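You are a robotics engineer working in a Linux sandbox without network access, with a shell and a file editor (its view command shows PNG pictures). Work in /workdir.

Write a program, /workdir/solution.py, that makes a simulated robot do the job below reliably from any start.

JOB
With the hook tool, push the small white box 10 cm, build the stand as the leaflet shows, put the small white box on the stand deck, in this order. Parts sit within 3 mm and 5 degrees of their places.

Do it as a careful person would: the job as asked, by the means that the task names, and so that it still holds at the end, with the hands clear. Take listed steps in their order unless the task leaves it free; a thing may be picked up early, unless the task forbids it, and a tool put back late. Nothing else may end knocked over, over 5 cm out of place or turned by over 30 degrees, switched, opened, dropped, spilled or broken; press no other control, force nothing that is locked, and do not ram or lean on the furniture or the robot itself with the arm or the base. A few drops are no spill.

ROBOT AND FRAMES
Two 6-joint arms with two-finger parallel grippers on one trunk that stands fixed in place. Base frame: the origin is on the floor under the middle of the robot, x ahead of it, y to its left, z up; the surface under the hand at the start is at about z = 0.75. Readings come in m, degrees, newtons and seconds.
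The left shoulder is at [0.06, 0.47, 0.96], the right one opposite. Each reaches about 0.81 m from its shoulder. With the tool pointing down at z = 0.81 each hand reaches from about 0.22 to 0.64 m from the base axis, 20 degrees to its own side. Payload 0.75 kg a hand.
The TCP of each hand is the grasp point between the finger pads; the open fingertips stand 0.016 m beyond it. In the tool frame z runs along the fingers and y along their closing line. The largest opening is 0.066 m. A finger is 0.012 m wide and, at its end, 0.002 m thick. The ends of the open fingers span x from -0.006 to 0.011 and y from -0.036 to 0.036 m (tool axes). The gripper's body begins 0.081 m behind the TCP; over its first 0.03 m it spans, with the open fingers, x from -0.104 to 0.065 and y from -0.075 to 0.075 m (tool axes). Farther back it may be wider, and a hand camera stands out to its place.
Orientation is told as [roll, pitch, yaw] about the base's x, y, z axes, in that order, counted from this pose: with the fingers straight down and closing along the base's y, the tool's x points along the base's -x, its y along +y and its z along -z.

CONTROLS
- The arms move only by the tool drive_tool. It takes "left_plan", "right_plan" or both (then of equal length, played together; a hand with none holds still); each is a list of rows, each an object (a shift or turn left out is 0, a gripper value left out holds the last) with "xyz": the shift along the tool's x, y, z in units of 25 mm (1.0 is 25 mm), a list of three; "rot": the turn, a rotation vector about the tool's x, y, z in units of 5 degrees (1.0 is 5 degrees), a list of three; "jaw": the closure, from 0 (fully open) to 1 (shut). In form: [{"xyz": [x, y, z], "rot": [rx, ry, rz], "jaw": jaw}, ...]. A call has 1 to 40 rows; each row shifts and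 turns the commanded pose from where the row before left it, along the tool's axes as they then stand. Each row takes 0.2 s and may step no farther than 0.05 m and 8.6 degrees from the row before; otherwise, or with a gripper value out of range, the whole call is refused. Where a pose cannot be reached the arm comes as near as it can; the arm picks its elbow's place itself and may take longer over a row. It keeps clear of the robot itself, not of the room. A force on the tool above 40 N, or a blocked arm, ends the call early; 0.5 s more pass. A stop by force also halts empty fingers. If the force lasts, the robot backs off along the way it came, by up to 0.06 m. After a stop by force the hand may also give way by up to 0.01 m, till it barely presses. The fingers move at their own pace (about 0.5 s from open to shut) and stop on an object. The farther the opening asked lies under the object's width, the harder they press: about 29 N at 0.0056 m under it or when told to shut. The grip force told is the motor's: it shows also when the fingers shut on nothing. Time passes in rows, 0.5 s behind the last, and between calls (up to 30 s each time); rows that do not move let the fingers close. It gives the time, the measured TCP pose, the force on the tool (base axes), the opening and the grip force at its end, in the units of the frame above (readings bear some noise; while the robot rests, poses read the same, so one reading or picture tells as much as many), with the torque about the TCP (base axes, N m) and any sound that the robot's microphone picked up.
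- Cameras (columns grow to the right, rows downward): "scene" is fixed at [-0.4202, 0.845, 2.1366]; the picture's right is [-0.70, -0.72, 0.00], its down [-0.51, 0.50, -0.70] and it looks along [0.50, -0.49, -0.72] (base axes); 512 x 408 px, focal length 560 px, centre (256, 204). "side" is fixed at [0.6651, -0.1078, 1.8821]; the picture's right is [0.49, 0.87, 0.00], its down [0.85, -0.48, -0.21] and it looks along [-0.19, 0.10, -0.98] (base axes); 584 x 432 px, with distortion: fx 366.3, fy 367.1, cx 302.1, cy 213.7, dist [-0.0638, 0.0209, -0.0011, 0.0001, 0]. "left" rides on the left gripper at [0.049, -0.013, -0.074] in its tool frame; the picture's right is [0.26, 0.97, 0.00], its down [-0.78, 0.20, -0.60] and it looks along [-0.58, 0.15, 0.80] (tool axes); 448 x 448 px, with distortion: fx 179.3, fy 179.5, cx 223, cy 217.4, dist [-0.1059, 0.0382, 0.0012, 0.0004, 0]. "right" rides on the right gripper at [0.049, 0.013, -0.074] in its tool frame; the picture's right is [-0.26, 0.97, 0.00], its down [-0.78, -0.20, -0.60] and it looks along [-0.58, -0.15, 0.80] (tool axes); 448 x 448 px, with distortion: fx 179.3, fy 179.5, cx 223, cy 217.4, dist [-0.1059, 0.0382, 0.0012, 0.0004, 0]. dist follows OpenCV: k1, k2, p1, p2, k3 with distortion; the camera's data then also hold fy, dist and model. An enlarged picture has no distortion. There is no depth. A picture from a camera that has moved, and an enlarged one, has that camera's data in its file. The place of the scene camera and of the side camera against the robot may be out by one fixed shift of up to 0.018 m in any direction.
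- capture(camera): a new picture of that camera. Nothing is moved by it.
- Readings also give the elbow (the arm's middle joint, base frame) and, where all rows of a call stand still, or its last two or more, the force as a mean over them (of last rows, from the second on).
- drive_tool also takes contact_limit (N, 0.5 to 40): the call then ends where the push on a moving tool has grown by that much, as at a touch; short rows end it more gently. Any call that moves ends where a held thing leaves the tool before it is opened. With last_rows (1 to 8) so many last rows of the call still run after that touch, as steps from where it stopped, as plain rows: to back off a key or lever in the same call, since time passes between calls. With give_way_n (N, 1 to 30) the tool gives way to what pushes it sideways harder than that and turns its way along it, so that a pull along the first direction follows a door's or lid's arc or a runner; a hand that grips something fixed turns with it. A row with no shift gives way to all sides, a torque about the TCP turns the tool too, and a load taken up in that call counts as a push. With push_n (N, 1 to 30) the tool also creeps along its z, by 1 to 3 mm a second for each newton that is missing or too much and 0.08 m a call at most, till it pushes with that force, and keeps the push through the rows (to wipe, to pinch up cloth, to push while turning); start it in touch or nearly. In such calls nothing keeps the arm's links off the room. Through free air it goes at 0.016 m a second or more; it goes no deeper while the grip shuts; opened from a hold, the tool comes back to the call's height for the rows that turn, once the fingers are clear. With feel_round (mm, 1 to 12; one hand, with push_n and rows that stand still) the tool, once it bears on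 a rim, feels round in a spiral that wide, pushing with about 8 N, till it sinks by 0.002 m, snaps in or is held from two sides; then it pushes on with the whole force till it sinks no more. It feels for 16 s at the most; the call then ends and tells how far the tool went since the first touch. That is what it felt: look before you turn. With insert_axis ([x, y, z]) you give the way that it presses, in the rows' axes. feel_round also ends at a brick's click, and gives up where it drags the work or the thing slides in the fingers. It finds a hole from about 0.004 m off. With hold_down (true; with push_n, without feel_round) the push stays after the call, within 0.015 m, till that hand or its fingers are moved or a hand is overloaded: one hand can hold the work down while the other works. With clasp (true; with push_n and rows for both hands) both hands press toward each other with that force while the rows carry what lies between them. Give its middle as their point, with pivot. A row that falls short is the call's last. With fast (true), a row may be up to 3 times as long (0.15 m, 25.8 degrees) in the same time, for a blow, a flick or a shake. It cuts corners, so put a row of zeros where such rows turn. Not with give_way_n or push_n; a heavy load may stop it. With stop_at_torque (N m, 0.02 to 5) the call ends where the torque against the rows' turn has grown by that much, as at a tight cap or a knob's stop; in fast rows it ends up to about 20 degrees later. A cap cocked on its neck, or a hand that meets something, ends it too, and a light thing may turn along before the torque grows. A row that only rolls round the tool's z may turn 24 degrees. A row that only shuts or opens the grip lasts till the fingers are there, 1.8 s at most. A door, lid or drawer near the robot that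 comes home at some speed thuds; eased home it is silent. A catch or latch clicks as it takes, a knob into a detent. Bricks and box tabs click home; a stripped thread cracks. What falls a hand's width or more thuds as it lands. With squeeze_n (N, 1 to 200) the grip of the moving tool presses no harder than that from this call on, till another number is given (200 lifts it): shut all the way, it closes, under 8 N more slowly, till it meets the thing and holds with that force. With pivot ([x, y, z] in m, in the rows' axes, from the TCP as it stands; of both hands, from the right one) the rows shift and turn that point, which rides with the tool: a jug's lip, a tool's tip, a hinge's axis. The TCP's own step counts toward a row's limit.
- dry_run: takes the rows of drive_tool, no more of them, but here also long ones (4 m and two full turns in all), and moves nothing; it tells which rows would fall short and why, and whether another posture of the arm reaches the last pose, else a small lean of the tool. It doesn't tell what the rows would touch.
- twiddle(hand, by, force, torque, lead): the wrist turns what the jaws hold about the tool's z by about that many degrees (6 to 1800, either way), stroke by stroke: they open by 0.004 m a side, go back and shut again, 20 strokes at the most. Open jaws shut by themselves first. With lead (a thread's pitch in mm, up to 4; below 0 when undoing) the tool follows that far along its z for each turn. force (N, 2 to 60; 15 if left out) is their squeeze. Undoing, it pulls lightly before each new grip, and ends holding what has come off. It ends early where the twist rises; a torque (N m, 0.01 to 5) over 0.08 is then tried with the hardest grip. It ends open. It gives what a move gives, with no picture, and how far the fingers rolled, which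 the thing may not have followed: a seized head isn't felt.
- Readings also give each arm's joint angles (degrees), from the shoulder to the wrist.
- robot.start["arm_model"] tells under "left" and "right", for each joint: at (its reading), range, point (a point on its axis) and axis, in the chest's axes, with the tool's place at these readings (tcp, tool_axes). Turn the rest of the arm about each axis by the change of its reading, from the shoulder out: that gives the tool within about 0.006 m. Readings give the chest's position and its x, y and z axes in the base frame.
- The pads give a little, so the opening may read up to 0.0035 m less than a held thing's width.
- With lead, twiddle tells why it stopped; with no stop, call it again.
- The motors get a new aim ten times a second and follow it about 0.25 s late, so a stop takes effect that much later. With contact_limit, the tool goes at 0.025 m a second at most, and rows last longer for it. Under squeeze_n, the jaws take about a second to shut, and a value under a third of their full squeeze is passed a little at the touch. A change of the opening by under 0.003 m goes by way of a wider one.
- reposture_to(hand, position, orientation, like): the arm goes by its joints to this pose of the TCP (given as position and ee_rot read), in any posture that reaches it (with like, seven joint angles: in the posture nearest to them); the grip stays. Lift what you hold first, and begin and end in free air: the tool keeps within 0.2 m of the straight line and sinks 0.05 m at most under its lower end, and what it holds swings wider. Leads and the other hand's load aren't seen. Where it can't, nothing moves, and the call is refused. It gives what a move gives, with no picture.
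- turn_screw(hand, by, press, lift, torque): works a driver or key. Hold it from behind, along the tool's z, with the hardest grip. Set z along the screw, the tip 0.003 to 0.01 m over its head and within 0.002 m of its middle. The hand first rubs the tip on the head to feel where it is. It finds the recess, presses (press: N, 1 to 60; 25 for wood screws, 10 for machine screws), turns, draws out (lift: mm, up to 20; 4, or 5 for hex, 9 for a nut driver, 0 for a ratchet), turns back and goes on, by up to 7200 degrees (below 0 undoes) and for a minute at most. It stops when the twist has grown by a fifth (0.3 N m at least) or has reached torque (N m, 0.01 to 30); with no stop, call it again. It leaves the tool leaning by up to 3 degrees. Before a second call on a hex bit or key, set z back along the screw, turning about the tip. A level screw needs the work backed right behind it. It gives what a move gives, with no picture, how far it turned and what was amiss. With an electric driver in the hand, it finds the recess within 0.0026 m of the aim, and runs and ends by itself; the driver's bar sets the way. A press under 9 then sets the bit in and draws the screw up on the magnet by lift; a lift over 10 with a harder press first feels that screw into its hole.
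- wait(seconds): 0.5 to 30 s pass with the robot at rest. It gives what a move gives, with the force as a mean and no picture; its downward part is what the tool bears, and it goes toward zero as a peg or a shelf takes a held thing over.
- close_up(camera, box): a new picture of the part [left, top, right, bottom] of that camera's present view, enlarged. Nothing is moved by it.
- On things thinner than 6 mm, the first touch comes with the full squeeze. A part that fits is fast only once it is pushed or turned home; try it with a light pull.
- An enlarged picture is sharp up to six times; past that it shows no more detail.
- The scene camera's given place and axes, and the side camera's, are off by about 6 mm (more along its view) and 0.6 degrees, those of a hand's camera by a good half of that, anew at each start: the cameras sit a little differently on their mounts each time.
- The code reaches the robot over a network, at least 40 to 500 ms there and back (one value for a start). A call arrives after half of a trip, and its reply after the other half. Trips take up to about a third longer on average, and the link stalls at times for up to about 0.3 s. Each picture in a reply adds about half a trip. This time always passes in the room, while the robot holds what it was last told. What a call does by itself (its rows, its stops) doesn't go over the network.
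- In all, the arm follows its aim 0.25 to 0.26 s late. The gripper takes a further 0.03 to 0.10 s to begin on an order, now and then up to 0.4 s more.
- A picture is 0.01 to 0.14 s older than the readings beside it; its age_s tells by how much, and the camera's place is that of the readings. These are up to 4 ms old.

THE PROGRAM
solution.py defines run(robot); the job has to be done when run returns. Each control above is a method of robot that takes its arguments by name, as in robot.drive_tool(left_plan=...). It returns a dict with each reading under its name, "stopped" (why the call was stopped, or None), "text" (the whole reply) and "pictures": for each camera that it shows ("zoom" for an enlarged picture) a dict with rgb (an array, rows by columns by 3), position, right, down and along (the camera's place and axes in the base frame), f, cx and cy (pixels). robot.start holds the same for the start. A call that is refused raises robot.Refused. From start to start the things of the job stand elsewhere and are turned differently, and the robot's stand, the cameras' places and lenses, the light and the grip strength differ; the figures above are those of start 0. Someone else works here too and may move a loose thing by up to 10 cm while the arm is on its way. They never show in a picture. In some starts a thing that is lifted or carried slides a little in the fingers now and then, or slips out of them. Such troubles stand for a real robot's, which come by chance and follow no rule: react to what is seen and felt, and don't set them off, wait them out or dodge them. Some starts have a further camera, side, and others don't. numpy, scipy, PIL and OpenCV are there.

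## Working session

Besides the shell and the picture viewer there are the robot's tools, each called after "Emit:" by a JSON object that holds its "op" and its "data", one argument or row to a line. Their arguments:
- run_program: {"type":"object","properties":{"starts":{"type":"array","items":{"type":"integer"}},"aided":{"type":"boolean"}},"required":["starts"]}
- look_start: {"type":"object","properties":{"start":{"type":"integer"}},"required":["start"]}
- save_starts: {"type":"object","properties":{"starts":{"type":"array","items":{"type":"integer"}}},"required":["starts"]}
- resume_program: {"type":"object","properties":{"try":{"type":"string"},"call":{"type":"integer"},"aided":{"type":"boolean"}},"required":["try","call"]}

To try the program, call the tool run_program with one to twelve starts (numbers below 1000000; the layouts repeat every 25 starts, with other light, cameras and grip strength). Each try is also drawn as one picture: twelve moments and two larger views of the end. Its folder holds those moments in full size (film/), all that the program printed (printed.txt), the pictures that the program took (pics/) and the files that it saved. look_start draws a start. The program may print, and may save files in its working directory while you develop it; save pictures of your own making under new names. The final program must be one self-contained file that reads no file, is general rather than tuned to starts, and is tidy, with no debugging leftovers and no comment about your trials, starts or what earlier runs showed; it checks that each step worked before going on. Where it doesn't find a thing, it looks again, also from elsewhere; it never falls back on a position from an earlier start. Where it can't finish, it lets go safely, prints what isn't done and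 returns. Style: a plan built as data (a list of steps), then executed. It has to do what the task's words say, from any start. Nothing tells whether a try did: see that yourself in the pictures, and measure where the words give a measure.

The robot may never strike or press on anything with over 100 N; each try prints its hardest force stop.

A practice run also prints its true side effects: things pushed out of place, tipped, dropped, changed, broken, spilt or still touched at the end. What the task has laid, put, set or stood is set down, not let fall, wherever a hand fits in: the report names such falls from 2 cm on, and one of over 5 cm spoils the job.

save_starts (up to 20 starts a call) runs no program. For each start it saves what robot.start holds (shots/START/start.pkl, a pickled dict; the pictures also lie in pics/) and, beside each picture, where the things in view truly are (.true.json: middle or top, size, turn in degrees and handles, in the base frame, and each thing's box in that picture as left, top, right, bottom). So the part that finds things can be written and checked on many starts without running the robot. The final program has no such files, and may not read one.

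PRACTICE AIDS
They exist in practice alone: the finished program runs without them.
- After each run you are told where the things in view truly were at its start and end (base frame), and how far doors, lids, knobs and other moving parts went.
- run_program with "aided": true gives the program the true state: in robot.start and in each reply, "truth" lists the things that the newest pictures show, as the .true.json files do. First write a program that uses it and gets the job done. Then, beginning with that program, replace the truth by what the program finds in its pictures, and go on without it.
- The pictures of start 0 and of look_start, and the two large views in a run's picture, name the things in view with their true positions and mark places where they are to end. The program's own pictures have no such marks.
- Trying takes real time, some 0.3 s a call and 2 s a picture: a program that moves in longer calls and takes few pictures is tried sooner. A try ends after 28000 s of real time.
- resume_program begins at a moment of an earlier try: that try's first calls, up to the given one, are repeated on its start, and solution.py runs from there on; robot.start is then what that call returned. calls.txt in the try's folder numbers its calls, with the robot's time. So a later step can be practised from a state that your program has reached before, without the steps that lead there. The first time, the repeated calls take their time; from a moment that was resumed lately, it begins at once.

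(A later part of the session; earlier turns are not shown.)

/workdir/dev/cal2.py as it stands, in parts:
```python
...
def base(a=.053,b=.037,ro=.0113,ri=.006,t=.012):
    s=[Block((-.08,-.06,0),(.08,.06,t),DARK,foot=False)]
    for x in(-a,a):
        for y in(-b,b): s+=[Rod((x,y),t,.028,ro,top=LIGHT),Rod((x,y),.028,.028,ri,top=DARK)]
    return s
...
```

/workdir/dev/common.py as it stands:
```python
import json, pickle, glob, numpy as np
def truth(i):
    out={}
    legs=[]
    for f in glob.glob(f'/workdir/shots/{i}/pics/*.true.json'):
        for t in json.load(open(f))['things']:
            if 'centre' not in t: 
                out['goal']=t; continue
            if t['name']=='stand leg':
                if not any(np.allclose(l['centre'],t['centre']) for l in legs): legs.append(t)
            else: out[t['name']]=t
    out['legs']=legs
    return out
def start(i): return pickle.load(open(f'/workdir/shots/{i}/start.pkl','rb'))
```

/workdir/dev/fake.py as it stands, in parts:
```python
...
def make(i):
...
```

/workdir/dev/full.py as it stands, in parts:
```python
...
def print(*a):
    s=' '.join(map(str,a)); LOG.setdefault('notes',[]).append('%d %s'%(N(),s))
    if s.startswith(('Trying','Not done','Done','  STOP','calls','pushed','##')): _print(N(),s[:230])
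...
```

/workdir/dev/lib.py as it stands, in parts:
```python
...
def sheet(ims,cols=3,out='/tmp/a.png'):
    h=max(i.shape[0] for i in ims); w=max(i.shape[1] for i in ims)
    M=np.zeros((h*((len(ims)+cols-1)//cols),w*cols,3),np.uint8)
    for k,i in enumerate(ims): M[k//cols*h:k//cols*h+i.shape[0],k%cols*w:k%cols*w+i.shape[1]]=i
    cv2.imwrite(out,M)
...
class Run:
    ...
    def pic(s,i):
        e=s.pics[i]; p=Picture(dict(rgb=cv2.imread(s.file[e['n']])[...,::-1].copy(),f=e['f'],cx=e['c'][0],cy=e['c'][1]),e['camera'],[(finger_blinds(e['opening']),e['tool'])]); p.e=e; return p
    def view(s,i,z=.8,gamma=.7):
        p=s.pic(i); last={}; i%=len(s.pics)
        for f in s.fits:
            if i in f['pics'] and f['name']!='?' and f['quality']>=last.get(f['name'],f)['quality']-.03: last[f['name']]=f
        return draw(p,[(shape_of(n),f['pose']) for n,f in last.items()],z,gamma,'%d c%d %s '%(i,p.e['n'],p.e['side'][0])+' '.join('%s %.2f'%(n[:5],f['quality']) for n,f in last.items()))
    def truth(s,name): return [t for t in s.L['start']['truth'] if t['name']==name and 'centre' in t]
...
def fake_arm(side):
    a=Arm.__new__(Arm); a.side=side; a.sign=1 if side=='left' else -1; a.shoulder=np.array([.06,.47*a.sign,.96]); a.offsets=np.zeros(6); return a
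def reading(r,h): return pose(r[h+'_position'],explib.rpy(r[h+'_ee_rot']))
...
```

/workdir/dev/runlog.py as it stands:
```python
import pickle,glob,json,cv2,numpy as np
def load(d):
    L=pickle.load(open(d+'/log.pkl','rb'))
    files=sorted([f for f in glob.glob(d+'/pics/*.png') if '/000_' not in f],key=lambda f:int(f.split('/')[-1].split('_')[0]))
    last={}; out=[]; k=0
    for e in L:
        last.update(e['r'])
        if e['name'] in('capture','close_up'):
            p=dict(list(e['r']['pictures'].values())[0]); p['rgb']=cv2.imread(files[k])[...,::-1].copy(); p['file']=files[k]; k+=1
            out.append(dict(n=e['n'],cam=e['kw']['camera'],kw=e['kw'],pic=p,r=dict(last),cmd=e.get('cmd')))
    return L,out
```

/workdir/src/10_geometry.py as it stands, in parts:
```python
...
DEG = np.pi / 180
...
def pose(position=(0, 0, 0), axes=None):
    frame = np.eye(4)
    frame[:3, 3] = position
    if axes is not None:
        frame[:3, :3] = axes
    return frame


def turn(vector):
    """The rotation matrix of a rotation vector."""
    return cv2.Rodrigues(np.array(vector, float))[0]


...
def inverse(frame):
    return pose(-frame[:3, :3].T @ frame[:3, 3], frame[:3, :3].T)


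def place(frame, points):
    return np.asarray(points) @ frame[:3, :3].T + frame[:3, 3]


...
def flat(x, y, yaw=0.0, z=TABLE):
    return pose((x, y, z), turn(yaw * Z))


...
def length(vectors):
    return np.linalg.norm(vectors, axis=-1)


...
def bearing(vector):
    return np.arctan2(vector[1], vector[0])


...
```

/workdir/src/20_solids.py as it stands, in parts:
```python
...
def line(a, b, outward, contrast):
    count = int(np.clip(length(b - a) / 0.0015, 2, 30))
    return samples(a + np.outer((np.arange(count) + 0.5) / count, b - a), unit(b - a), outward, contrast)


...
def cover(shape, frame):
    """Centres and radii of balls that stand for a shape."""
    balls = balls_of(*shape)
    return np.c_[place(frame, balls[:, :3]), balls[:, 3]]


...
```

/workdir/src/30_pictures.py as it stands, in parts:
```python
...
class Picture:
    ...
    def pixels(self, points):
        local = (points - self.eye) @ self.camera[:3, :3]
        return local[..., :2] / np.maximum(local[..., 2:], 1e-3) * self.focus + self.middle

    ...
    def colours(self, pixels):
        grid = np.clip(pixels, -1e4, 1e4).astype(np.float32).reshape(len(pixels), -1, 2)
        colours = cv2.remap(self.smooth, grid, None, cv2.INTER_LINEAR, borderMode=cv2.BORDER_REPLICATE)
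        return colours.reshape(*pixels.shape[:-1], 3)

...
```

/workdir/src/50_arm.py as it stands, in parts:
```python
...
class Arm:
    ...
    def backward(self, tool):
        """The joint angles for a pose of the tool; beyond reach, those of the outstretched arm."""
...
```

Emit:
{"op": "run_program", "data": {
  "starts": [0,11,20],
  "aided": true
}}

```text
start 0: the program ran to its end; ended at 237 s after 196 calls; force stops 0; side effects: none; picture: runs/015_start0/film.png
truly, at the start (base frame, m): hook tool middle [0.719, 0.26, 0.771], turned -87.0 degrees; small white box middle [0.5, 0.175, 0.784], turned -61.0 degrees; stand base middle [0.453, -0.016, 0.764], turned 16.0 degrees; stand deck middle [0.548, -0.272, 0.778], turned 27.0 degrees; stand leg middle [0.468, 0.423, 0.794], turned -85.0 degrees; stand leg middle [0.476, 0.319, 0.794], turned -85.0 degrees; stand leg middle [0.358, 0.414, 0.794], turned -85.0 degrees; stand leg middle [0.366, 0.311, 0.794], turned -85.0 degrees; red marker post middle [0.347, -0.297, 0.787], turned -91.0 degrees; green marker post middle [0.41, -0.167, 0.776], turned -47.0 degrees; blue marker post middle [0.378, -0.51, 0.77], turned -25.0 degrees; stand deck top [0.549, -0.276, 0.77], turned 27.0 degrees; deck tray middle [0.421, -0.358, 0.758], turned -91.0 degrees; leg tray middle [0.417, 0.367, 0.76], turned -85.0 degrees
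truly, at the end (base frame, m): hook tool middle [0.719, 0.26, 0.771], turned -87.0 degrees; small white box middle [0.5, 0.175, 0.784], turned -61.0 degrees; stand base middle [0.453, -0.016, 0.764], turned 16.0 degrees; stand deck middle [0.548, -0.272, 0.778], turned 27.0 degrees; stand leg middle [0.468, 0.423, 0.794], turned -85.0 degrees; stand leg middle [0.476, 0.319, 0.794], turned -85.0 degrees; stand leg middle [0.358, 0.414, 0.794], turned -85.0 degrees; stand leg middle [0.366, 0.311, 0.794], turned -85.0 degrees; red marker post middle [0.347, -0.297, 0.787], turned -91.0 degrees; green marker post middle [0.41, -0.167, 0.776], turned -47.0 degrees; blue marker post middle [0.378, -0.51, 0.77], turned -25.0 degrees; stand deck top [0.549, -0.276, 0.77], turned 27.0 degrees; leg tray middle [0.417, 0.367, 0.76], turned -85.0 degrees; deck tray middle [0.421, -0.358, 0.758], turned -91.0 degrees; table scale tare button middle [0.494, 0.57, 0.769], slid to -0.0 (shut 0.0, open 0.002); table scale middle [0.58, 0.625, 0.759], turned -90.0 degrees
truly, parts that move: table scale tare button slides from 0 (shut) to 2 (open) mm: -0 at the start, -0 to -0 on the way, -0 at the end
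calls 196 pics 0 clock 236.6 cpu 1

start 11: the program ran to its end; ended at 299 s after 196 calls; force stops 0; side effects: none; picture: runs/015_start11/film.png
truly, at the start (base frame, m): hook tool middle [0.72, 0.246, 0.771], turned -77.0 degrees; small white box middle [0.406, 0.204, 0.784], turned -106.0 degrees; stand base middle [0.42, -0.005, 0.764], turned -78.0 degrees; stand deck middle [0.514, -0.379, 0.777], turned -29.0 degrees; stand leg middle [0.433, 0.463, 0.794], turned -87.0 degrees; stand leg middle [0.439, 0.359, 0.794], turned -87.0 degrees; stand leg middle [0.323, 0.456, 0.794], turned -87.0 degrees; stand leg middle [0.329, 0.352, 0.794], turned -87.0 degrees; red marker post middle [0.285, -0.31, 0.787], turned -84.0 degrees; green marker post middle [0.376, -0.244, 0.776], turned -7.0 degrees; blue marker post middle [0.376, -0.186, 0.77], turned 165.0 degrees; stand deck top [0.511, -0.383, 0.769], turned -29.0 degrees; deck tray middle [0.366, -0.361, 0.758], turned -84.0 degrees; leg tray middle [0.381, 0.407, 0.76], turned -87.0 degrees; box stand leaflet middle [0.746, -0.238, 0.883], turned -89.0 degrees
truly, at the end (base frame, m): hook tool middle [0.72, 0.246, 0.771], turned -77.0 degrees; small white box middle [0.406, 0.204, 0.784], turned -106.0 degrees; stand base middle [0.42, -0.005, 0.764], turned -78.0 degrees; stand deck middle [0.514, -0.379, 0.777], turned -29.0 degrees; stand leg middle [0.433, 0.463, 0.794], turned -87.0 degrees; stand leg middle [0.439, 0.359, 0.794], turned -87.0 degrees; stand leg middle [0.323, 0.456, 0.794], turned -87.0 degrees; stand leg middle [0.329, 0.352, 0.794], turned -87.0 degrees; red marker post middle [0.285, -0.31, 0.787], turned -84.0 degrees; green marker post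 middle [0.376, -0.244, 0.776], turned -7.0 degrees; blue marker post middle [0.376, -0.186, 0.77], turned 165.0 degrees; stand deck top [0.511, -0.383, 0.769], turned -29.0 degrees; leg tray middle [0.381, 0.407, 0.76], turned -87.0 degrees; deck tray middle [0.366, -0.361, 0.758], turned -84.0 degrees; table scale tare button middle [0.444, 0.62, 0.769], slid to -0.0 (shut 0.0, open 0.002); table scale middle [0.53, 0.675, 0.759], turned -90.0 degrees
truly, parts that move: table scale tare button slides from 0 (shut) to 2 (open) mm: -0 at the start, -0 to -0 on the way, -0 at the end
calls 196 pics 0 clock 298.4 cpu 2

start 20: the program ran to its end; ended at 238 s after 196 calls; force stops 0; side effects: none; picture: runs/015_start20/film.png
truly, at the start (base frame, m): hook tool middle [0.751, 0.241, 0.771], turned -83.0 degrees; small white box middle [0.745, 0.339, 0.784], turned -74.0 degrees; stand base middle [0.506, 0.027, 0.764], turned -5.0 degrees; stand deck middle [0.475, -0.464, 0.779], turned 94.0 degrees; stand leg middle [0.479, 0.405, 0.794], turned -97.0 degrees; stand leg middle [0.467, 0.301, 0.794], turned -97.0 degrees; stand leg middle [0.37, 0.417, 0.794], turned -97.0 degrees; stand leg middle [0.358, 0.314, 0.794], turned -97.0 degrees; red marker post middle [0.339, -0.308, 0.787], turned -88.0 degrees; green marker post middle [0.361, -0.207, 0.776], turned -30.0 degrees; blue marker post middle [0.27, -0.517, 0.77], turned 106.0 degrees; stand deck top [0.479, -0.463, 0.771], turned 94.0 degrees; leg tray middle [0.419, 0.359, 0.76], turned -97.0 degrees
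truly, at the end (base frame, m): hook tool middle [0.751, 0.241, 0.771], turned -83.0 degrees; small white box middle [0.745, 0.339, 0.784], turned -74.0 degrees; stand base middle [0.506, 0.027, 0.764], turned -5.0 degrees; stand deck middle [0.475, -0.464, 0.779], turned 94.0 degrees; stand leg middle [0.479, 0.405, 0.794], turned -97.0 degrees; stand leg middle [0.467, 0.301, 0.794], turned -97.0 degrees; stand leg middle [0.37, 0.417, 0.794], turned -97.0 degrees; stand leg middle [0.358, 0.314, 0.794], turned -97.0 degrees; red marker post middle [0.339, -0.308, 0.787], turned -88.0 degrees; green marker post middle [0.361, -0.207, 0.776], turned -30.0 degrees; blue marker post middle [0.27, -0.517, 0.77], turned 106.0 degrees; stand deck top [0.479, -0.463, 0.771], turned 94.0 degrees; deck tray middle [0.417, -0.364, 0.758], turned -88.0 degrees; leg tray middle [0.419, 0.359, 0.76], turned -97.0 degrees; table scale tare button middle [0.494, 0.57, 0.769], slid to -0.0 (shut 0.0, open 0.002); table scale middle [0.58, 0.625, 0.759], turned -90.0 degrees
truly, parts that move: table scale tare button slides from 0 (shut) to 2 (open) mm: -0 at the start, -0 to -0 on the way, -0 at the end
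calls 196 pics 0 clock 238.4 cpu 2
```

```bash
cd /workdir && cat > dev/f3.py <<'EOF'
import sys; sys.path.insert(0,'dev')
from lib import *
for d in sorted(glob.glob('runs/%s_*'%sys.argv[1])):
    O=pickle.load(open(d+'/out.pkl','rb')); print(d)
    for side in ('left','right'):
      a=fake_arm(side)
      for k in range(6):
        E=[]
        for o in O:
            if o['k']==k and o['side']==side:
                R=turn(bearing(o['G'][:3,3]-a.shoulder)*Z)
                E.append([np.r_[(reading(r,side)-o['G'])[:3,3]@R*1e3,(a.backward(reading(r,side))-a.backward(o['G']))/DEG] for r in o['r'][1:]])
        E=np.array(E); print(side[0],k,'exact' if k%3 else 'read ','centre' if k%2 else 'wait  ','1st',E[:,0,:3].mean(0),E[:,0,:3].std(0),'2nd',E[:,1,:3].mean(0),E[:,1,:3].std(0),'q',E[:,1,3:].mean(0),E[:,1,3:].std(0))
EOF
python dev/f3.py 015
```

```text
runs/015_start0
l 0 read  wait   1st [0.53 0.32 0.63] [0.76 0.79 0.83] 2nd [0.40 0.32 0.37] [0.58 0.77 0.54] q [0.03 0.03 -0.12 0.04 0.07 0.00] [0.06 0.05 0.10 0.21 0.16 0.13]
l 1 exact centre 1st [0.71 -0.33 0.74] [0.41 0.55 0.95] 2nd [0.05 -0.20 0.18] [0.81 0.61 0.98] q [-0.02 -0.01 -0.03 0.01 0.03 0.02] [0.04 0.13 0.12 0.13 0.11 0.15]
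l 2 exact wait   1st [0.36 0.00 0.55] [0.61 0.68 0.92] 2nd [0.23 -0.02 0.16] [0.42 0.54 0.97] q [0.01 0.02 -0.06 -0.03 0.01 0.01] [0.04 0.04 0.20 0.13 0.18 0.23]
l 3 read  centre 1st [0.43 -0.31 0.44] [0.37 0.28 0.87] 2nd [0.71 -0.20 0.28] [0.63 0.30 0.73] q [-0.02 0.03 -0.10 -0.02 -0.07 0.01] [0.04 0.06 0.11 0.13 0.09 0.11]
l 4 exact wait   1st [-0.21 -0.17 -0.51] [0.81 0.63 1.17] 2nd [-0.18 -0.14 -0.63] [0.58 0.49 1.02] q [-0.00 0.09 -0.07 -0.06 0.14 -0.00] [0.04 0.08 0.10 0.19 0.11 0.13]
l 5 exact centre 1st [0.82 -0.26 0.80] [0.32 0.63 0.61] 2nd [0.61 0.14 0.45] [0.68 0.44 0.79] q [0.01 0.00 -0.08 0.03 -0.05 -0.05] [0.06 0.10 0.11 0.06 0.09 0.18]
r 0 read  wait   1st [0.09 0.24 -0.20] [0.73 0.61 0.72] 2nd [0.26 0.19 -0.24] [0.44 0.53 0.71] q [0.01 0.03 0.01 0.02 -0.09 0.08] [0.04 0.06 0.12 0.14 0.12 0.11]
r 1 exact centre 1st [0.26 -0.02 0.17] [0.59 0.55 0.85] 2nd [0.10 -0.09 0.34] [0.72 0.53 0.64] q [-0.02 -0.01 -0.05 0.03 0.03 0.01] [0.05 0.06 0.15 0.17 0.06 0.10]
r 2 exact wait   1st [0.12 -0.01 0.46] [0.60 0.90 0.57] 2nd [-0.04 -0.18 -0.09] [0.51 0.61 0.71] q [-0.05 -0.02 0.05 0.09 -0.05 -0.04] [0.05 0.07 0.09 0.17 0.23 0.13]
r 3 read  centre 1st [-0.08 -0.07 -0.58] [0.35 0.42 1.29] 2nd [-0.35 0.05 -1.05] [0.34 0.59 1.30] q [0.03 0.04 0.12 -0.09 -0.04 0.04] [0.03 0.15 0.19 0.13 0.23 0.16]
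r 4 exact wait   1st [0.23 -0.24 0.41] [0.47 0.31 0.79] 2nd [0.15 -0.20 0.03] [0.39 0.14 0.59] q [-0.02 0.04 -0.08 -0.02 0.07 -0.01] [0.03 0.08 0.09 0.13 0.19 0.13]
r 5 exact centre 1st [0.72 -0.09 1.02] [0.34 0.32 0.75] 2nd [0.62 -0.01 0.62] [0.49 0.37 0.80] q [-0.03 -0.04 -0.04 0.06 -0.11 -0.08] [0.03 0.05 0.14 0.04 0.09 0.05]
runs/015_start11
l 0 read  wait   1st [-0.08 -0.36 0.38] [0.42 0.54 0.64] 2nd [-0.17 -0.29 -0.23] [0.26 0.37 0.71] q [-0.04 0.04 -0.03 0.01 0.08 -0.07] [0.03 0.08 0.12 0.14 0.18 0.13]
l 1 exact centre 1st [0.02 0.16 -0.34] [0.61 0.38 0.85] 2nd [-0.16 0.03 -0.47] [0.46 0.38 0.84] q [0.01 0.04 0.01 -0.00 0.02 -0.04] [0.03 0.12 0.06 0.05 0.10 0.08]
l 2 exact wait   1st [0.02 0.04 0.37] [0.77 0.56 0.92] 2nd [0.02 0.04 0.15] [0.59 0.45 0.81] q [0.01 0.05 -0.15 -0.08 0.22 -0.01] [0.02 0.09 0.18 0.16 0.18 0.28]
l 3 read  centre 1st [-0.17 -0.21 -0.47] [0.13 0.46 1.12] 2nd [-0.25 -0.01 -0.33] [0.31 0.41 2.06] q [-0.00 0.01 0.04 0.00 0.02 -0.02] [0.03 0.13 0.27 0.06 0.30 0.05]
l 4 exact wait   1st [0.07 0.25 1.37] [0.34 0.52 0.37] 2nd [-0.07 0.26 0.84] [0.33 0.54 0.41] q [0.04 -0.04 -0.16 0.00 0.30 -0.08] [0.08 0.07 0.13 0.11 0.15 0.15]
l 5 exact centre 1st [0.10 -0.05 0.18] [0.30 0.55 0.53] 2nd [-0.15 -0.05 -0.16] [0.44 0.42 0.65] q [0.00 -0.00 0.03 -0.02 -0.00 0.03] [0.06 0.08 0.10 0.05 0.09 0.09]
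r 0 read  wait   1st [0.28 0.17 0.95] [0.50 0.23 0.69] 2nd [0.18 0.07 0.42] [0.49 0.15 0.54] q [0.01 -0.04 -0.00 0.00 -0.04 0.01] [0.02 0.08 0.11 0.06 0.21 0.04]
r 1 exact centre 1st [0.05 -0.07 0.81] [0.43 0.34 0.55] 2nd [0.06 -0.02 0.58] [0.45 0.53 0.38] q [0.02 -0.06 -0.03 -0.11 0.05 -0.02] [0.07 0.06 0.07 0.16 0.06 0.20]
r 2 exact wait   1st [0.09 -0.33 0.39] [0.51 0.47 0.93] 2nd [-0.03 -0.35 0.09] [0.35 0.54 0.71] q [-0.02 -0.00 -0.02 -0.07 0.04 -0.05] [0.07 0.08 0.13 0.21 0.17 0.23]
r 3 read  centre 1st [0.09 -0.03 0.94] [0.34 0.24 0.49] 2nd [0.12 -0.15 0.47] [0.53 0.38 0.40] q [-0.02 -0.04 -0.03 0.01 0.02 -0.14] [0.05 0.08 0.09 0.13 0.05 0.21]
r 4 exact wait   1st [0.24 -0.08 0.52] [0.38 0.44 0.91] 2nd [0.10 -0.09 -0.01] [0.36 0.37 0.85] q [0.01 0.03 -0.05 -0.05 0.05 -0.01] [0.03 0.03 0.15 0.13 0.21 0.20]
r 5 exact centre 1st [-0.09 -0.32 0.75] [0.35 0.20 0.52] 2nd [-0.14 -0.27 0.27] [0.25 0.19 0.44] q [-0.02 -0.04 0.00 -0.04 0.05 -0.06] [0.03 0.05 0.12 0.18 0.14 0.21]
runs/015_start20
l 0 read  wait   1st [0.44 -0.18 0.42] [0.35 0.42 1.55] 2nd [0.23 -0.10 -0.42] [0.47 0.39 1.38] q [-0.00 0.10 -0.09 -0.02 0.03 0.00] [0.05 0.17 0.18 0.16 0.15 0.05]
l 1 exact centre 1st [0.37 0.16 1.28] [0.53 0.65 0.72] 2nd [0.07 0.23 0.54] [0.45 0.62 0.37] q [0.03 -0.04 -0.05 -0.03 0.07 0.04] [0.03 0.04 0.07 0.14 0.12 0.18]
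l 2 exact wait   1st [0.20 -0.17 0.78] [0.55 0.55 0.74] 2nd [0.11 -0.17 0.45] [0.41 0.54 0.55] q [-0.00 -0.04 -0.02 -0.06 0.00 -0.04] [0.08 0.08 0.14 0.20 0.10 0.25]
l 3 read  centre 1st [0.35 -0.01 1.28] [0.42 0.45 0.77] 2nd [-0.14 -0.08 0.88] [0.52 0.40 0.77] q [0.01 -0.10 -0.01 -0.09 0.09 0.13] [0.03 0.12 0.11 0.08 0.04 0.11]
l 4 exact wait   1st [0.08 0.05 -0.28] [0.59 0.58 1.65] 2nd [0.13 0.06 -0.28] [0.64 0.57 1.62] q [-0.01 0.04 -0.01 0.06 -0.04 -0.04] [0.04 0.14 0.32 0.11 0.26 0.13]
l 5 exact centre 1st [0.34 0.12 0.98] [0.34 0.30 0.74] 2nd [0.02 0.20 0.62] [0.38 0.28 0.71] q [0.02 -0.06 -0.02 0.01 0.04 0.05] [0.05 0.06 0.11 0.10 0.12 0.20]
r 0 read  wait   1st [-0.09 0.02 0.36] [0.40 0.24 0.85] 2nd [-0.18 0.13 -0.08] [0.29 0.16 0.48] q [0.01 -0.00 0.02 0.01 0.03 -0.03] [0.05 0.09 0.09 0.16 0.17 0.19]
r 1 exact centre 1st [0.13 0.02 0.45] [0.66 0.68 0.69] 2nd [-0.04 0.25 -0.09] [0.55 0.43 0.60] q [0.00 0.04 -0.08 0.10 0.12 -0.13] [0.06 0.07 0.08 0.13 0.16 0.20]
r 2 exact wait   1st [0.18 -0.05 0.44] [0.78 0.37 0.93] 2nd [0.10 -0.15 0.17] [0.54 0.50 0.86] q [-0.02 0.02 -0.07 0.02 0.07 -0.04] [0.05 0.10 0.18 0.13 0.16 0.10]
r 3 read  centre 1st [0.13 -0.04 0.98] [1.16 0.42 0.97] 2nd [0.24 0.03 0.68] [0.98 0.32 0.63] q [-0.02 -0.04 -0.07 0.09 0.07 -0.21] [0.05 0.11 0.18 0.16 0.10 0.18]
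r 4 exact wait   1st [0.24 0.00 0.60] [0.69 0.56 0.88] 2nd [0.14 -0.05 0.32] [0.57 0.52 0.55] q [-0.01 0.02 -0.11 0.03 0.12 0.09] [0.04 0.14 0.18 0.09 0.26 0.09]
r 5 exact centre 1st [0.24 0.28 0.82] [0.42 0.65 0.93] 2nd [-0.30 0.31 0.29] [0.68 0.38 0.59] q [0.04 -0.05 0.01 -0.01 0.08 0.14] [0.05 0.08 0.09 0.16 0.13 0.19]
```

```bash
cd /workdir && cat > dev/l1.py <<'EOF'
import sys; sys.path.insert(0,'dev')
from lib import *
from common import truth,start
import fake
ims=[]
for i in range(25):
    b=fake.make(i); S=start(i); T=truth(i)
    sheet_=b.leaflet.pose@pose(axes=turn(61*DEG*X))
    near=min(cover(t.shape,t.pose)[:,0].min() for t in b.things)
    print(i,'leaf' if 'box stand leaflet' in T else '    ',b.leaflet.pose[:2,3],'near %.3f'%near,'base',b.base.pose[:2,3],'box',b.box.pose[:2,3],'hook',b.hook.pose[:2,3],'%.0f'%(bearing(b.hook.pose[:,0])/DEG),'trays',b.trays[0].pose[:2,3],b.trays[1].pose[:2,3])
EOF
python dev/l1.py
python - <<'EOF'
import sys; sys.path.insert(0,'/workdir/dev')
from lib import *
ims=[]
for d in ['013_start12','013_start2','013_start3','014_start11','014_start12','014_start13','014_start20']:
    r=Run(d); idx=sorted({f['pics'][0] for f in r.fits if f['name']=='leaflet'}); print(d,idx,[round(max(f['quality'] for f in r.fits if f['pics'][0]==i and f['name']=='leaflet'),2) for i in idx])
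    ims.append(r.view(idx[-1] if len(idx)<5 else idx[1],.9))
sheet(ims,4)
EOF
```

```text
0      [0.68 -0.24] near 0.290 base [0.45 -0.02] box [0.50 0.17] hook [0.62 0.46] -87 trays [0.42 0.37] [0.42 -0.36]
1      [0.68 -0.20] near 0.216 base [0.48 -0.10] box [0.45 0.19] hook [0.61 0.49] -82 trays [0.39 0.42] [0.35 -0.35]
2 leaf [0.63 -0.25] near 0.228 base [0.45 -0.10] box [0.70 0.27] hook [0.58 0.51] -84 trays [0.36 0.41] [0.36 -0.34]
3      [0.68 -0.28] near 0.335 base [0.50 -0.03] box [0.55 0.17] hook [0.71 0.41] -80 trays [0.48 0.42] [0.46 -0.32]
4 leaf [0.65 -0.18] near 0.218 base [0.41 0.16] box [0.77 0.45] hook [0.62 0.57] -82 trays [0.38 0.49] [0.36 -0.21]
5      [0.68 -0.28] near 0.242 base [0.42 0.14] box [0.70 0.35] hook [0.59 0.41] -79 trays [0.38 0.41] [0.37 -0.35]
6      [0.68 -0.28] near 0.278 base [0.47 0.17] box [0.70 0.25] hook [0.59 0.41] -80 trays [0.42 0.44] [0.42 -0.35]
7      [0.68 -0.26] near 0.243 base [0.47 -0.00] box [0.73 0.32] hook [0.58 0.44] -90 trays [0.39 0.41] [0.38 -0.34]
8      [0.68 -0.21] near 0.238 base [0.47 -0.03] box [0.70 0.34] hook [0.59 0.48] -77 trays [0.36 0.44] [0.36 -0.36]
9      [0.68 -0.35] near 0.248 base [0.43 0.01] box [0.73 0.27] hook [0.57 0.34] -78 trays [0.38 0.32] [0.38 -0.36]
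10      [0.68 -0.28] near 0.234 base [0.44 -0.01] box [0.75 0.35] hook [0.59 0.41] -81 trays [0.38 0.42] [0.37 -0.35]
11 leaf [0.65 -0.24] near 0.237 base [0.42 -0.01] box [0.41 0.20] hook [0.59 0.43] -77 trays [0.38 0.41] [0.37 -0.36]
12      [0.68 -0.22] near 0.246 base [0.42 -0.04] box [0.69 0.42] hook [0.62 0.48] -85 trays [0.38 0.42] [0.36 -0.33]
13      [0.68 -0.24] near 0.238 base [0.41 -0.01] box [0.73 0.29] hook [0.62 0.45] -84 trays [0.36 0.43] [0.36 -0.31]
14 leaf [0.61 -0.23] near 0.210 base [0.40 -0.09] box [0.75 0.39] hook [0.57 0.44] -79 trays [0.38 0.42] [0.39 -0.33]
15      [0.68 -0.19] near 0.236 base [0.44 0.18] box [0.76 0.35] hook [0.58 0.50] -75 trays [0.37 0.43] [0.37 -0.31]
16 leaf [0.61 -0.22] near 0.223 base [0.39 0.06] box [0.44 0.22] hook [0.58 0.53] -79 trays [0.37 0.48] [0.38 -0.24]
17 leaf [0.65 -0.19] near 0.278 base [0.49 0.19] box [0.73 0.42] hook [0.62 0.56] -90 trays [0.44 0.47] [0.42 -0.28]
18      [0.68 -0.21] near 0.232 base [0.41 0.04] box [0.68 0.39] hook [0.57 0.48] -84 trays [0.36 0.43] [0.37 -0.34]
19      [0.68 -0.25] near 0.235 base [0.43 0.05] box [0.71 0.29] hook [0.60 0.45] -82 trays [0.39 0.41] [0.36 -0.36]
20      [0.68 -0.26] near 0.261 base [0.51 0.03] box [0.74 0.34] hook [0.64 0.44] -83 trays [0.42 0.36] [0.38 -0.36]
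21      [0.68 -0.23] near 0.249 base [0.41 0.09] box [0.71 0.41] hook [0.57 0.46] -78 trays [0.37 0.39] [0.37 -0.34]
22      [0.68 -0.21] near 0.224 base [0.42 0.03] box [0.72 0.30] hook [0.59 0.49] -90 trays [0.36 0.39] [0.38 -0.37]
23      [0.68 -0.35] near 0.235 base [0.39 0.08] box [0.68 0.27] hook [0.57 0.35] -81 trays [0.36 0.34] [0.37 -0.45]
24      [0.68 -0.33] near 0.255 base [0.39 -0.00] box [0.72 0.25] hook [0.57 0.37] -89 trays [0.38 0.33] [0.38 -0.36]
013_start12 [28, 29, 30] [np.float64(0.47), np.float64(0.7), np.float64(0.72)]
013_start2 [29, 30] [np.float64(0.56), np.float64(0.65)]
013_start3 [32, 33] [np.float64(0.7), np.float64(0.69)]
014_start11 [30, 31, 32] [np.float64(0.5), np.float64(0.6), np.float64(0.67)]
014_start12 [28, 29, 30, 31, 32, 33, 34, 35, 36, 37, 38, 39, 40, 41, 42, 43, 44, 45, 46, 47, 48, 49, 50, 51, 52, 53, 54, 55, 56, 57, 58] [np.float64(0.51), np.float64(0.69), np.float64(0.57), np.float64(0.41), np.float64(0.78), np.float64(0.33), np.float64(0.53), np.float64(0.36), np.float64(0.48), np.float64(0.53), np.float64(0.4), np.float64(0.41), np.float64(0.81), np.float64(0.49), np.float64(0.77), np.float64(0.31), np.float64(0.54), np.float64(0.64), np.float64(0.34), np.float64(0.43), np.float64(0.61), np.float64(0.23), np.float64(0.6), np.float64(0.18), np.float64(0.74), np.float64(0.2), np.float64(0.44), np.float64(0.64), np.float64(0.18), np.float64(0.59), np.float64(0.73)]
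014_start13 [28, 29] [np.float64(0.64), np.float64(0.77)]
014_start20 [28, 29, 30] [np.float64(0.59), np.float64(0.9), np.float64(0.76)]
```

View /tmp/a.png

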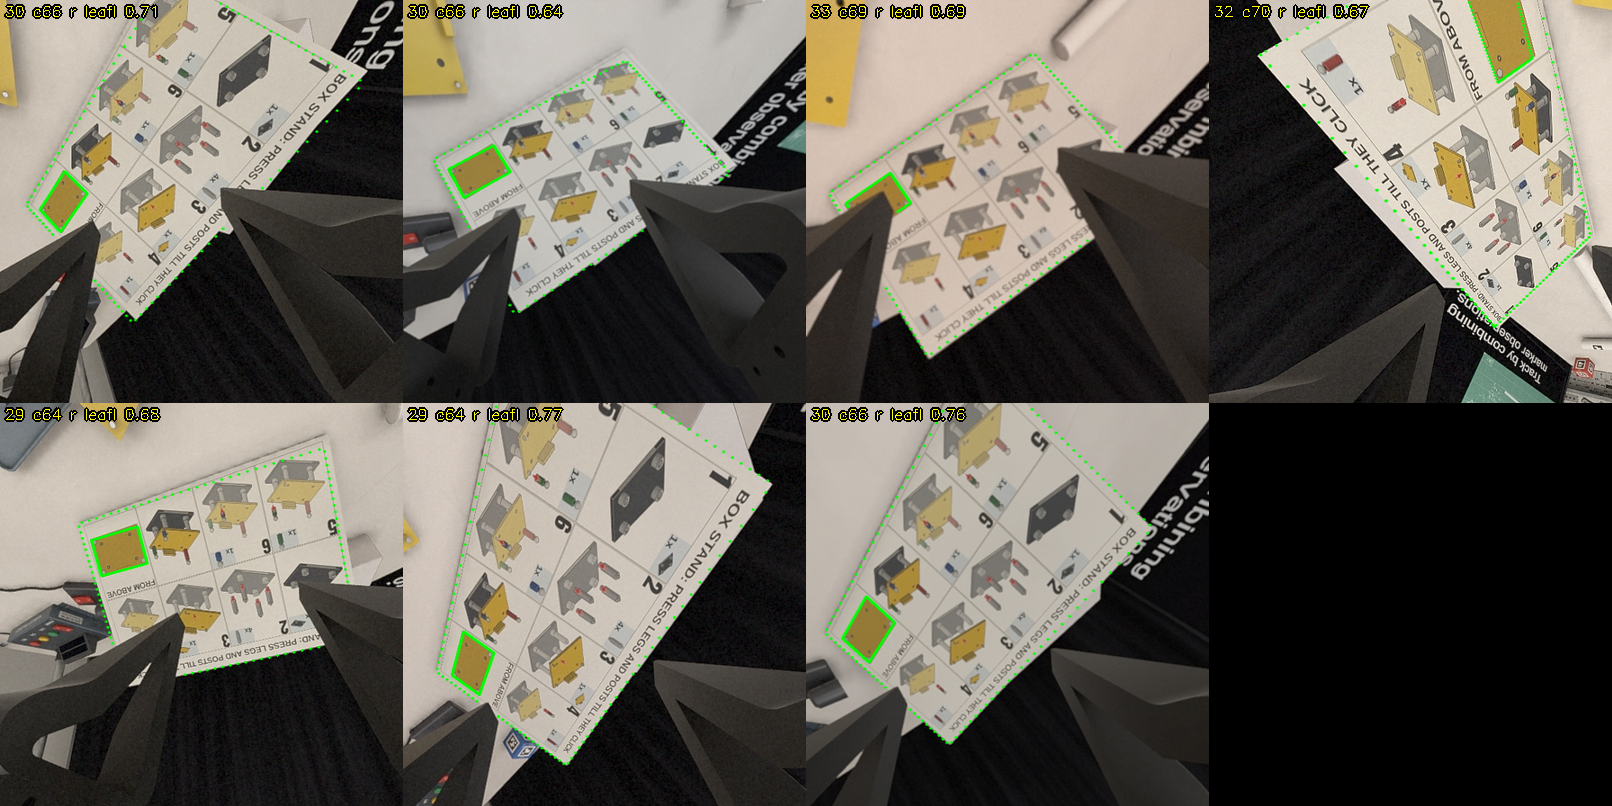

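```bash
cd /workdir && cat > dev/l2.py <<'EOF'
import sys; sys.path.insert(0,'/workdir/dev')
from lib import *
from scipy.optimize import least_squares
items=[]
for d,i in [('013_start12',30),('013_start2',30),('013_start3',33),('014_start11',32),('014_start12',29),('014_start13',29),('014_start20',30),('014_start20',29),('014_start12',32),('014_start12',40)]:
    r=Run(d); f=max([f for f in r.fits if f['pics'][0]==i and f['name']=='leaflet'],key=lambda f:f['quality']); items.append([r.pic(i),f['pose']@pose(axes=turn(61*DEG*X))])
u,v=np.meshgrid(np.arange(-230,230)*1e-3,np.arange(320,-20,-1)*1e-3); G=np.stack([u,v,0*u],-1)
def rect(p,T): return p.colours(p.pixels(place(T,G))).astype(np.uint8)
ref=rect(*items[6]); sift=cv2.SIFT_create(); k0,d0=sift.detectAndCompute(ref,None); M=[]
for p,T in items:
    im=rect(p,T); k1,d1=sift.detectAndCompute(im,None); m=[a for a,b in cv2.BFMatcher().knnMatch(d0,d1,2) if a.distance<.75*b.distance]
    A=np.array([k0[a.queryIdx].pt for a in m]); B=np.array([k1[a.trainIdx].pt for a in m]); H,ok=cv2.findHomography(A,B,cv2.RANSAC,1.5); ok=ok.ravel()>0
    f=lambda A:np.c_[(A[:,0]-230)*1e-3,(320-A[:,1])*1e-3,0*A[:,0]]
    M.append((items[6][0].pixels(place(items[6][1],f(A[ok]))),p.pixels(place(T,f(B[ok])))))
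def frames(x): return [flat(*x[1+3*k:4+3*k])@pose(axes=turn(x[0]*X)) for k in range(len(items))]
def back(p,px,T):
    d=np.c_[(px-p.middle)/p.focus,np.ones(len(px))]@p.camera[:3,:3].T; return p.eye+d*(((T[:3,3]-p.eye)@T[:3,2])/(d@T[:3,2]))[:,None]
x0=np.r_[61*DEG,np.concatenate([[*T[:2,3],bearing(T[:,0])] for _,T in items])]
def res(x):
    F=frames(x); return np.concatenate([(p.pixels(place(F[k]@inverse(F[6]),back(items[6][0],a,F[6])))-b).ravel() for k,((p,_),(a,b)) in enumerate(zip(items,M))]+[(x-x0)*10])
s=least_squares(res,x0); print(s.x[0]/DEG,np.std(s.fun),[len(a) for a,b in M]); F=frames(s.x)
u,v=np.meshgrid(np.arange(-690,690)/3e3,np.arange(960,-60,-1)/3e3); G=np.stack([u,v,0*u],-1)
im=np.median([rect(p,T) for (p,_),T in zip(items,F)],0).astype(np.uint8)[...,::-1].copy()
for x in range(-220,221,20): cv2.line(im,(690+3*x,0),(690+3*x,14),(0,0,255)); cv2.putText(im,str(x),(690+3*x-12,26),0,.35,(0,0,255))
for y in range(0,320,20): cv2.line(im,(0,960-3*y),(14,960-3*y),(0,0,255)); cv2.putText(im,str(y),(16,964-3*y),0,.35,(0,0,255))
cv2.imwrite('/tmp/a.png',im)
EOF
python dev/l2.py
```

```text
60.61644913313421 4.931798878150298 [246, 192, 177, 182, 202, 290, 559, 92, 3, 9]
```

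View /tmp/a.png

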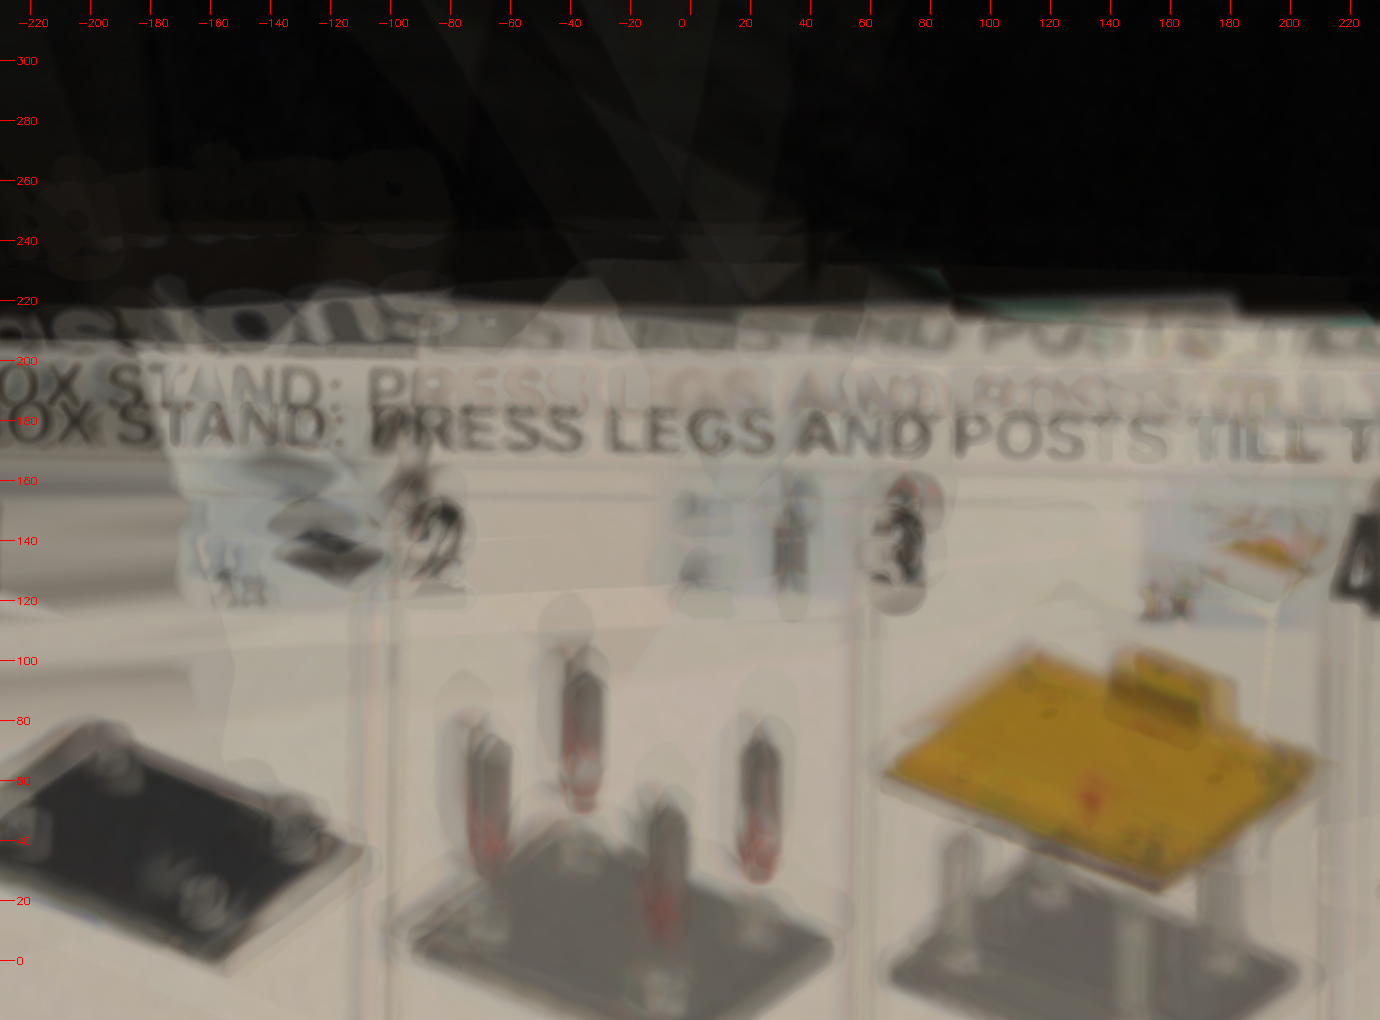

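```bash
cd /workdir && sed -i "s/,('014_start12',32),('014_start12',40)//; s/(x-x0)\*10/(x-x0)*np.r_[10,[400,400,10]*len(items)]/; s/s=least_squares(res,x0)/s=least_squares(res,x0,loss='soft_l1')/" dev/l2.py && sed -i "s#cv2.imwrite('/tmp/a.png',im)#cv2.imwrite('/tmp/a.png',im); print((s.x-x0)[1:].reshape(-1,3)*1e3)#" dev/l2.py && python dev/l2.py
```

```text
59.9909366583799 0.3741881700223599 [246, 192, 177, 182, 202, 290, 559, 92]
[[-5.37 0.13 46.43]
 [-8.08 0.68 59.10]
 [2.06 0.43 14.88]
 [-4.32 0.01 31.72]
 [-5.90 2.57 38.80]
 [-0.77 -0.71 17.26]
 [0.67 -0.77 17.80]
 [1.34 -0.09 6.31]]
```

View /tmp/a.png

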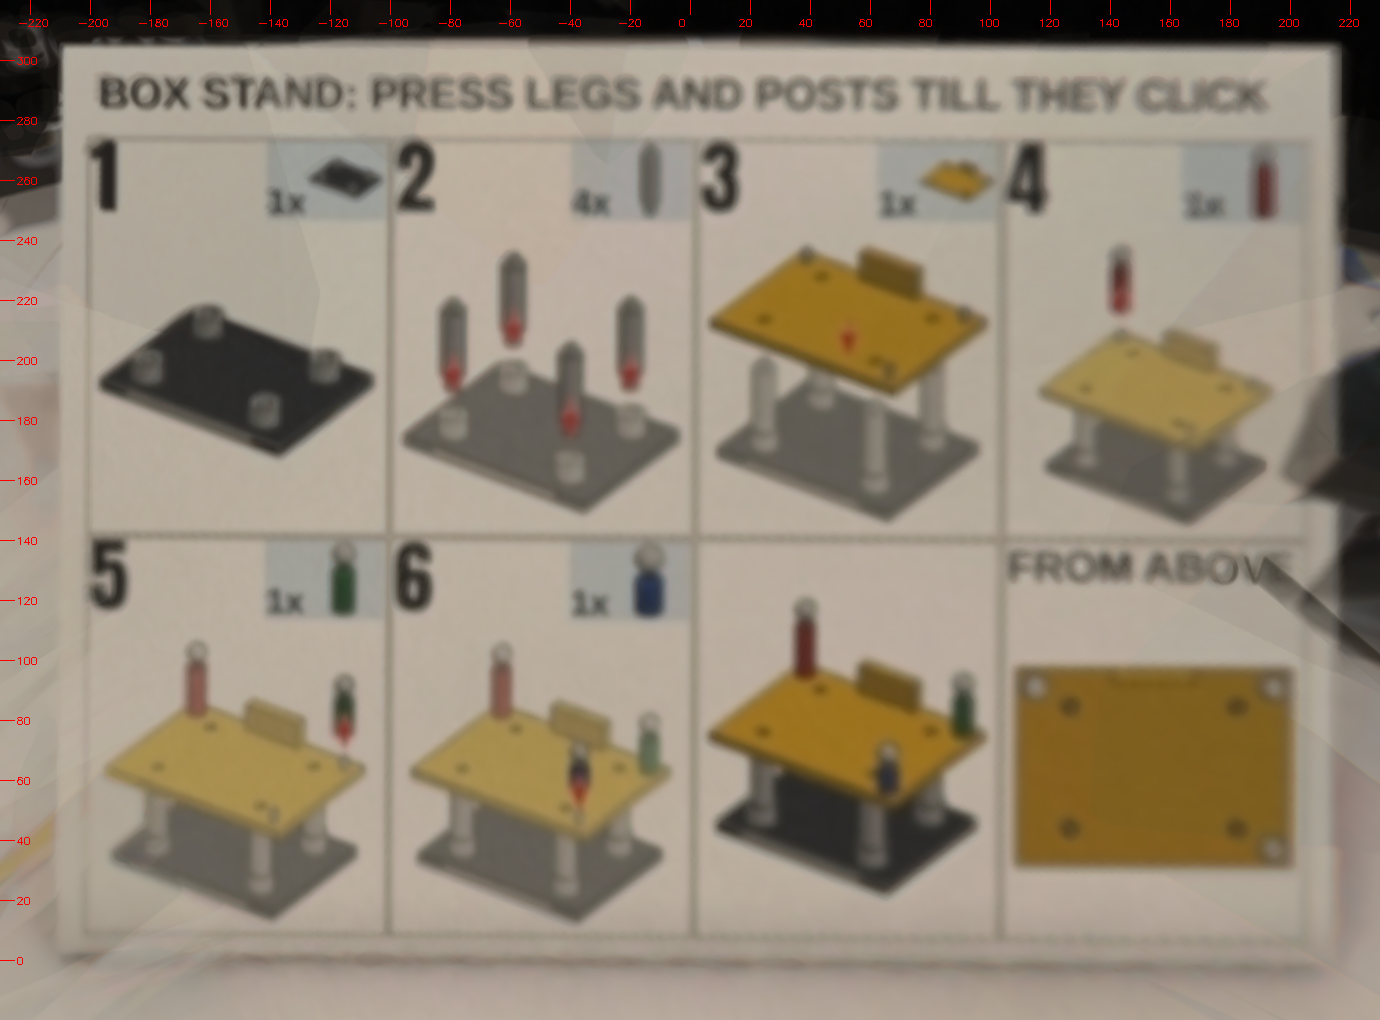

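```bash
cd /workdir && python - <<'EOF'
import sys; sys.path.insert(0,'/workdir/dev')
from lib import *
r=Run('014_start11')
for k in list(range(126,139))+[337,457]:
    c=r.calls[k-1]; h='right' if k==337 else 'left'; a=fake_arm(h); T=c['arms'][h]['tool']
    legs=[(t['centre'],t['tilt']) for t in c['r'].get('truth') or [] if t['name']=='stand leg' and 'centre' in t and length(T[:3,3]-t['centre'])<.07]
    print(k,c['name'][:5],c['r']['clock'],T[:3,3]*1e3,'r%.3f'%length((T[:3,3]-a.shoulder)[:2]),c['r'].get(h+'_grip_width'),c['r'].get(h+'_ft_force'),legs)
last={}
for d in ['014_start11','012_start11','014_start12','013_start2','013_start3','014_start13','014_start20']:
    r=Run(d); last={}
    for k,c in enumerate(r.calls):
        for t in c['r'].get('truth') or []:
            if 'centre' in t and t['name'] in('hook tool','small white box','stand deck','leg tray','deck tray'):
                n=t['name']
                if n in last and last[n] is not None and length(np.array(t['centre'])-last[n][1])>.015: print(d,n,last[n],k+1,t['centre'],c['r']['clock']); last[n]=None
                elif n not in last or last[n] is not None: last[n]=(k+1,np.array(t['centre']))
r=Run('014_start11'); i=[k for k,p in enumerate(r.pics) if p['n'] in(129,137,138,296)]
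sheet([r.view(k,.8) for k in i],4)
EOF
```

```text
126 wait 405.5 [329.29 451.43 811.09] r0.270 0.036 [8.2, -1.6, -7.1] [([0.323, 0.456, 0.794], 0)]
127 drive 407.6 [329.40 451.51 811.20] r0.270 0.0165 [8.6, -1.2, -1.4] [([0.322, 0.456, 0.794], 0)]
128 drive 410.7 [328.48 450.62 839.42] r0.269 0.0165 [0.7, 1.4, -11.1] [([0.321, 0.455, 0.822], 0)]Traceback (most recent call last):
  File "<stdin>", line 7, in <module>
KeyError: 'clock'
```

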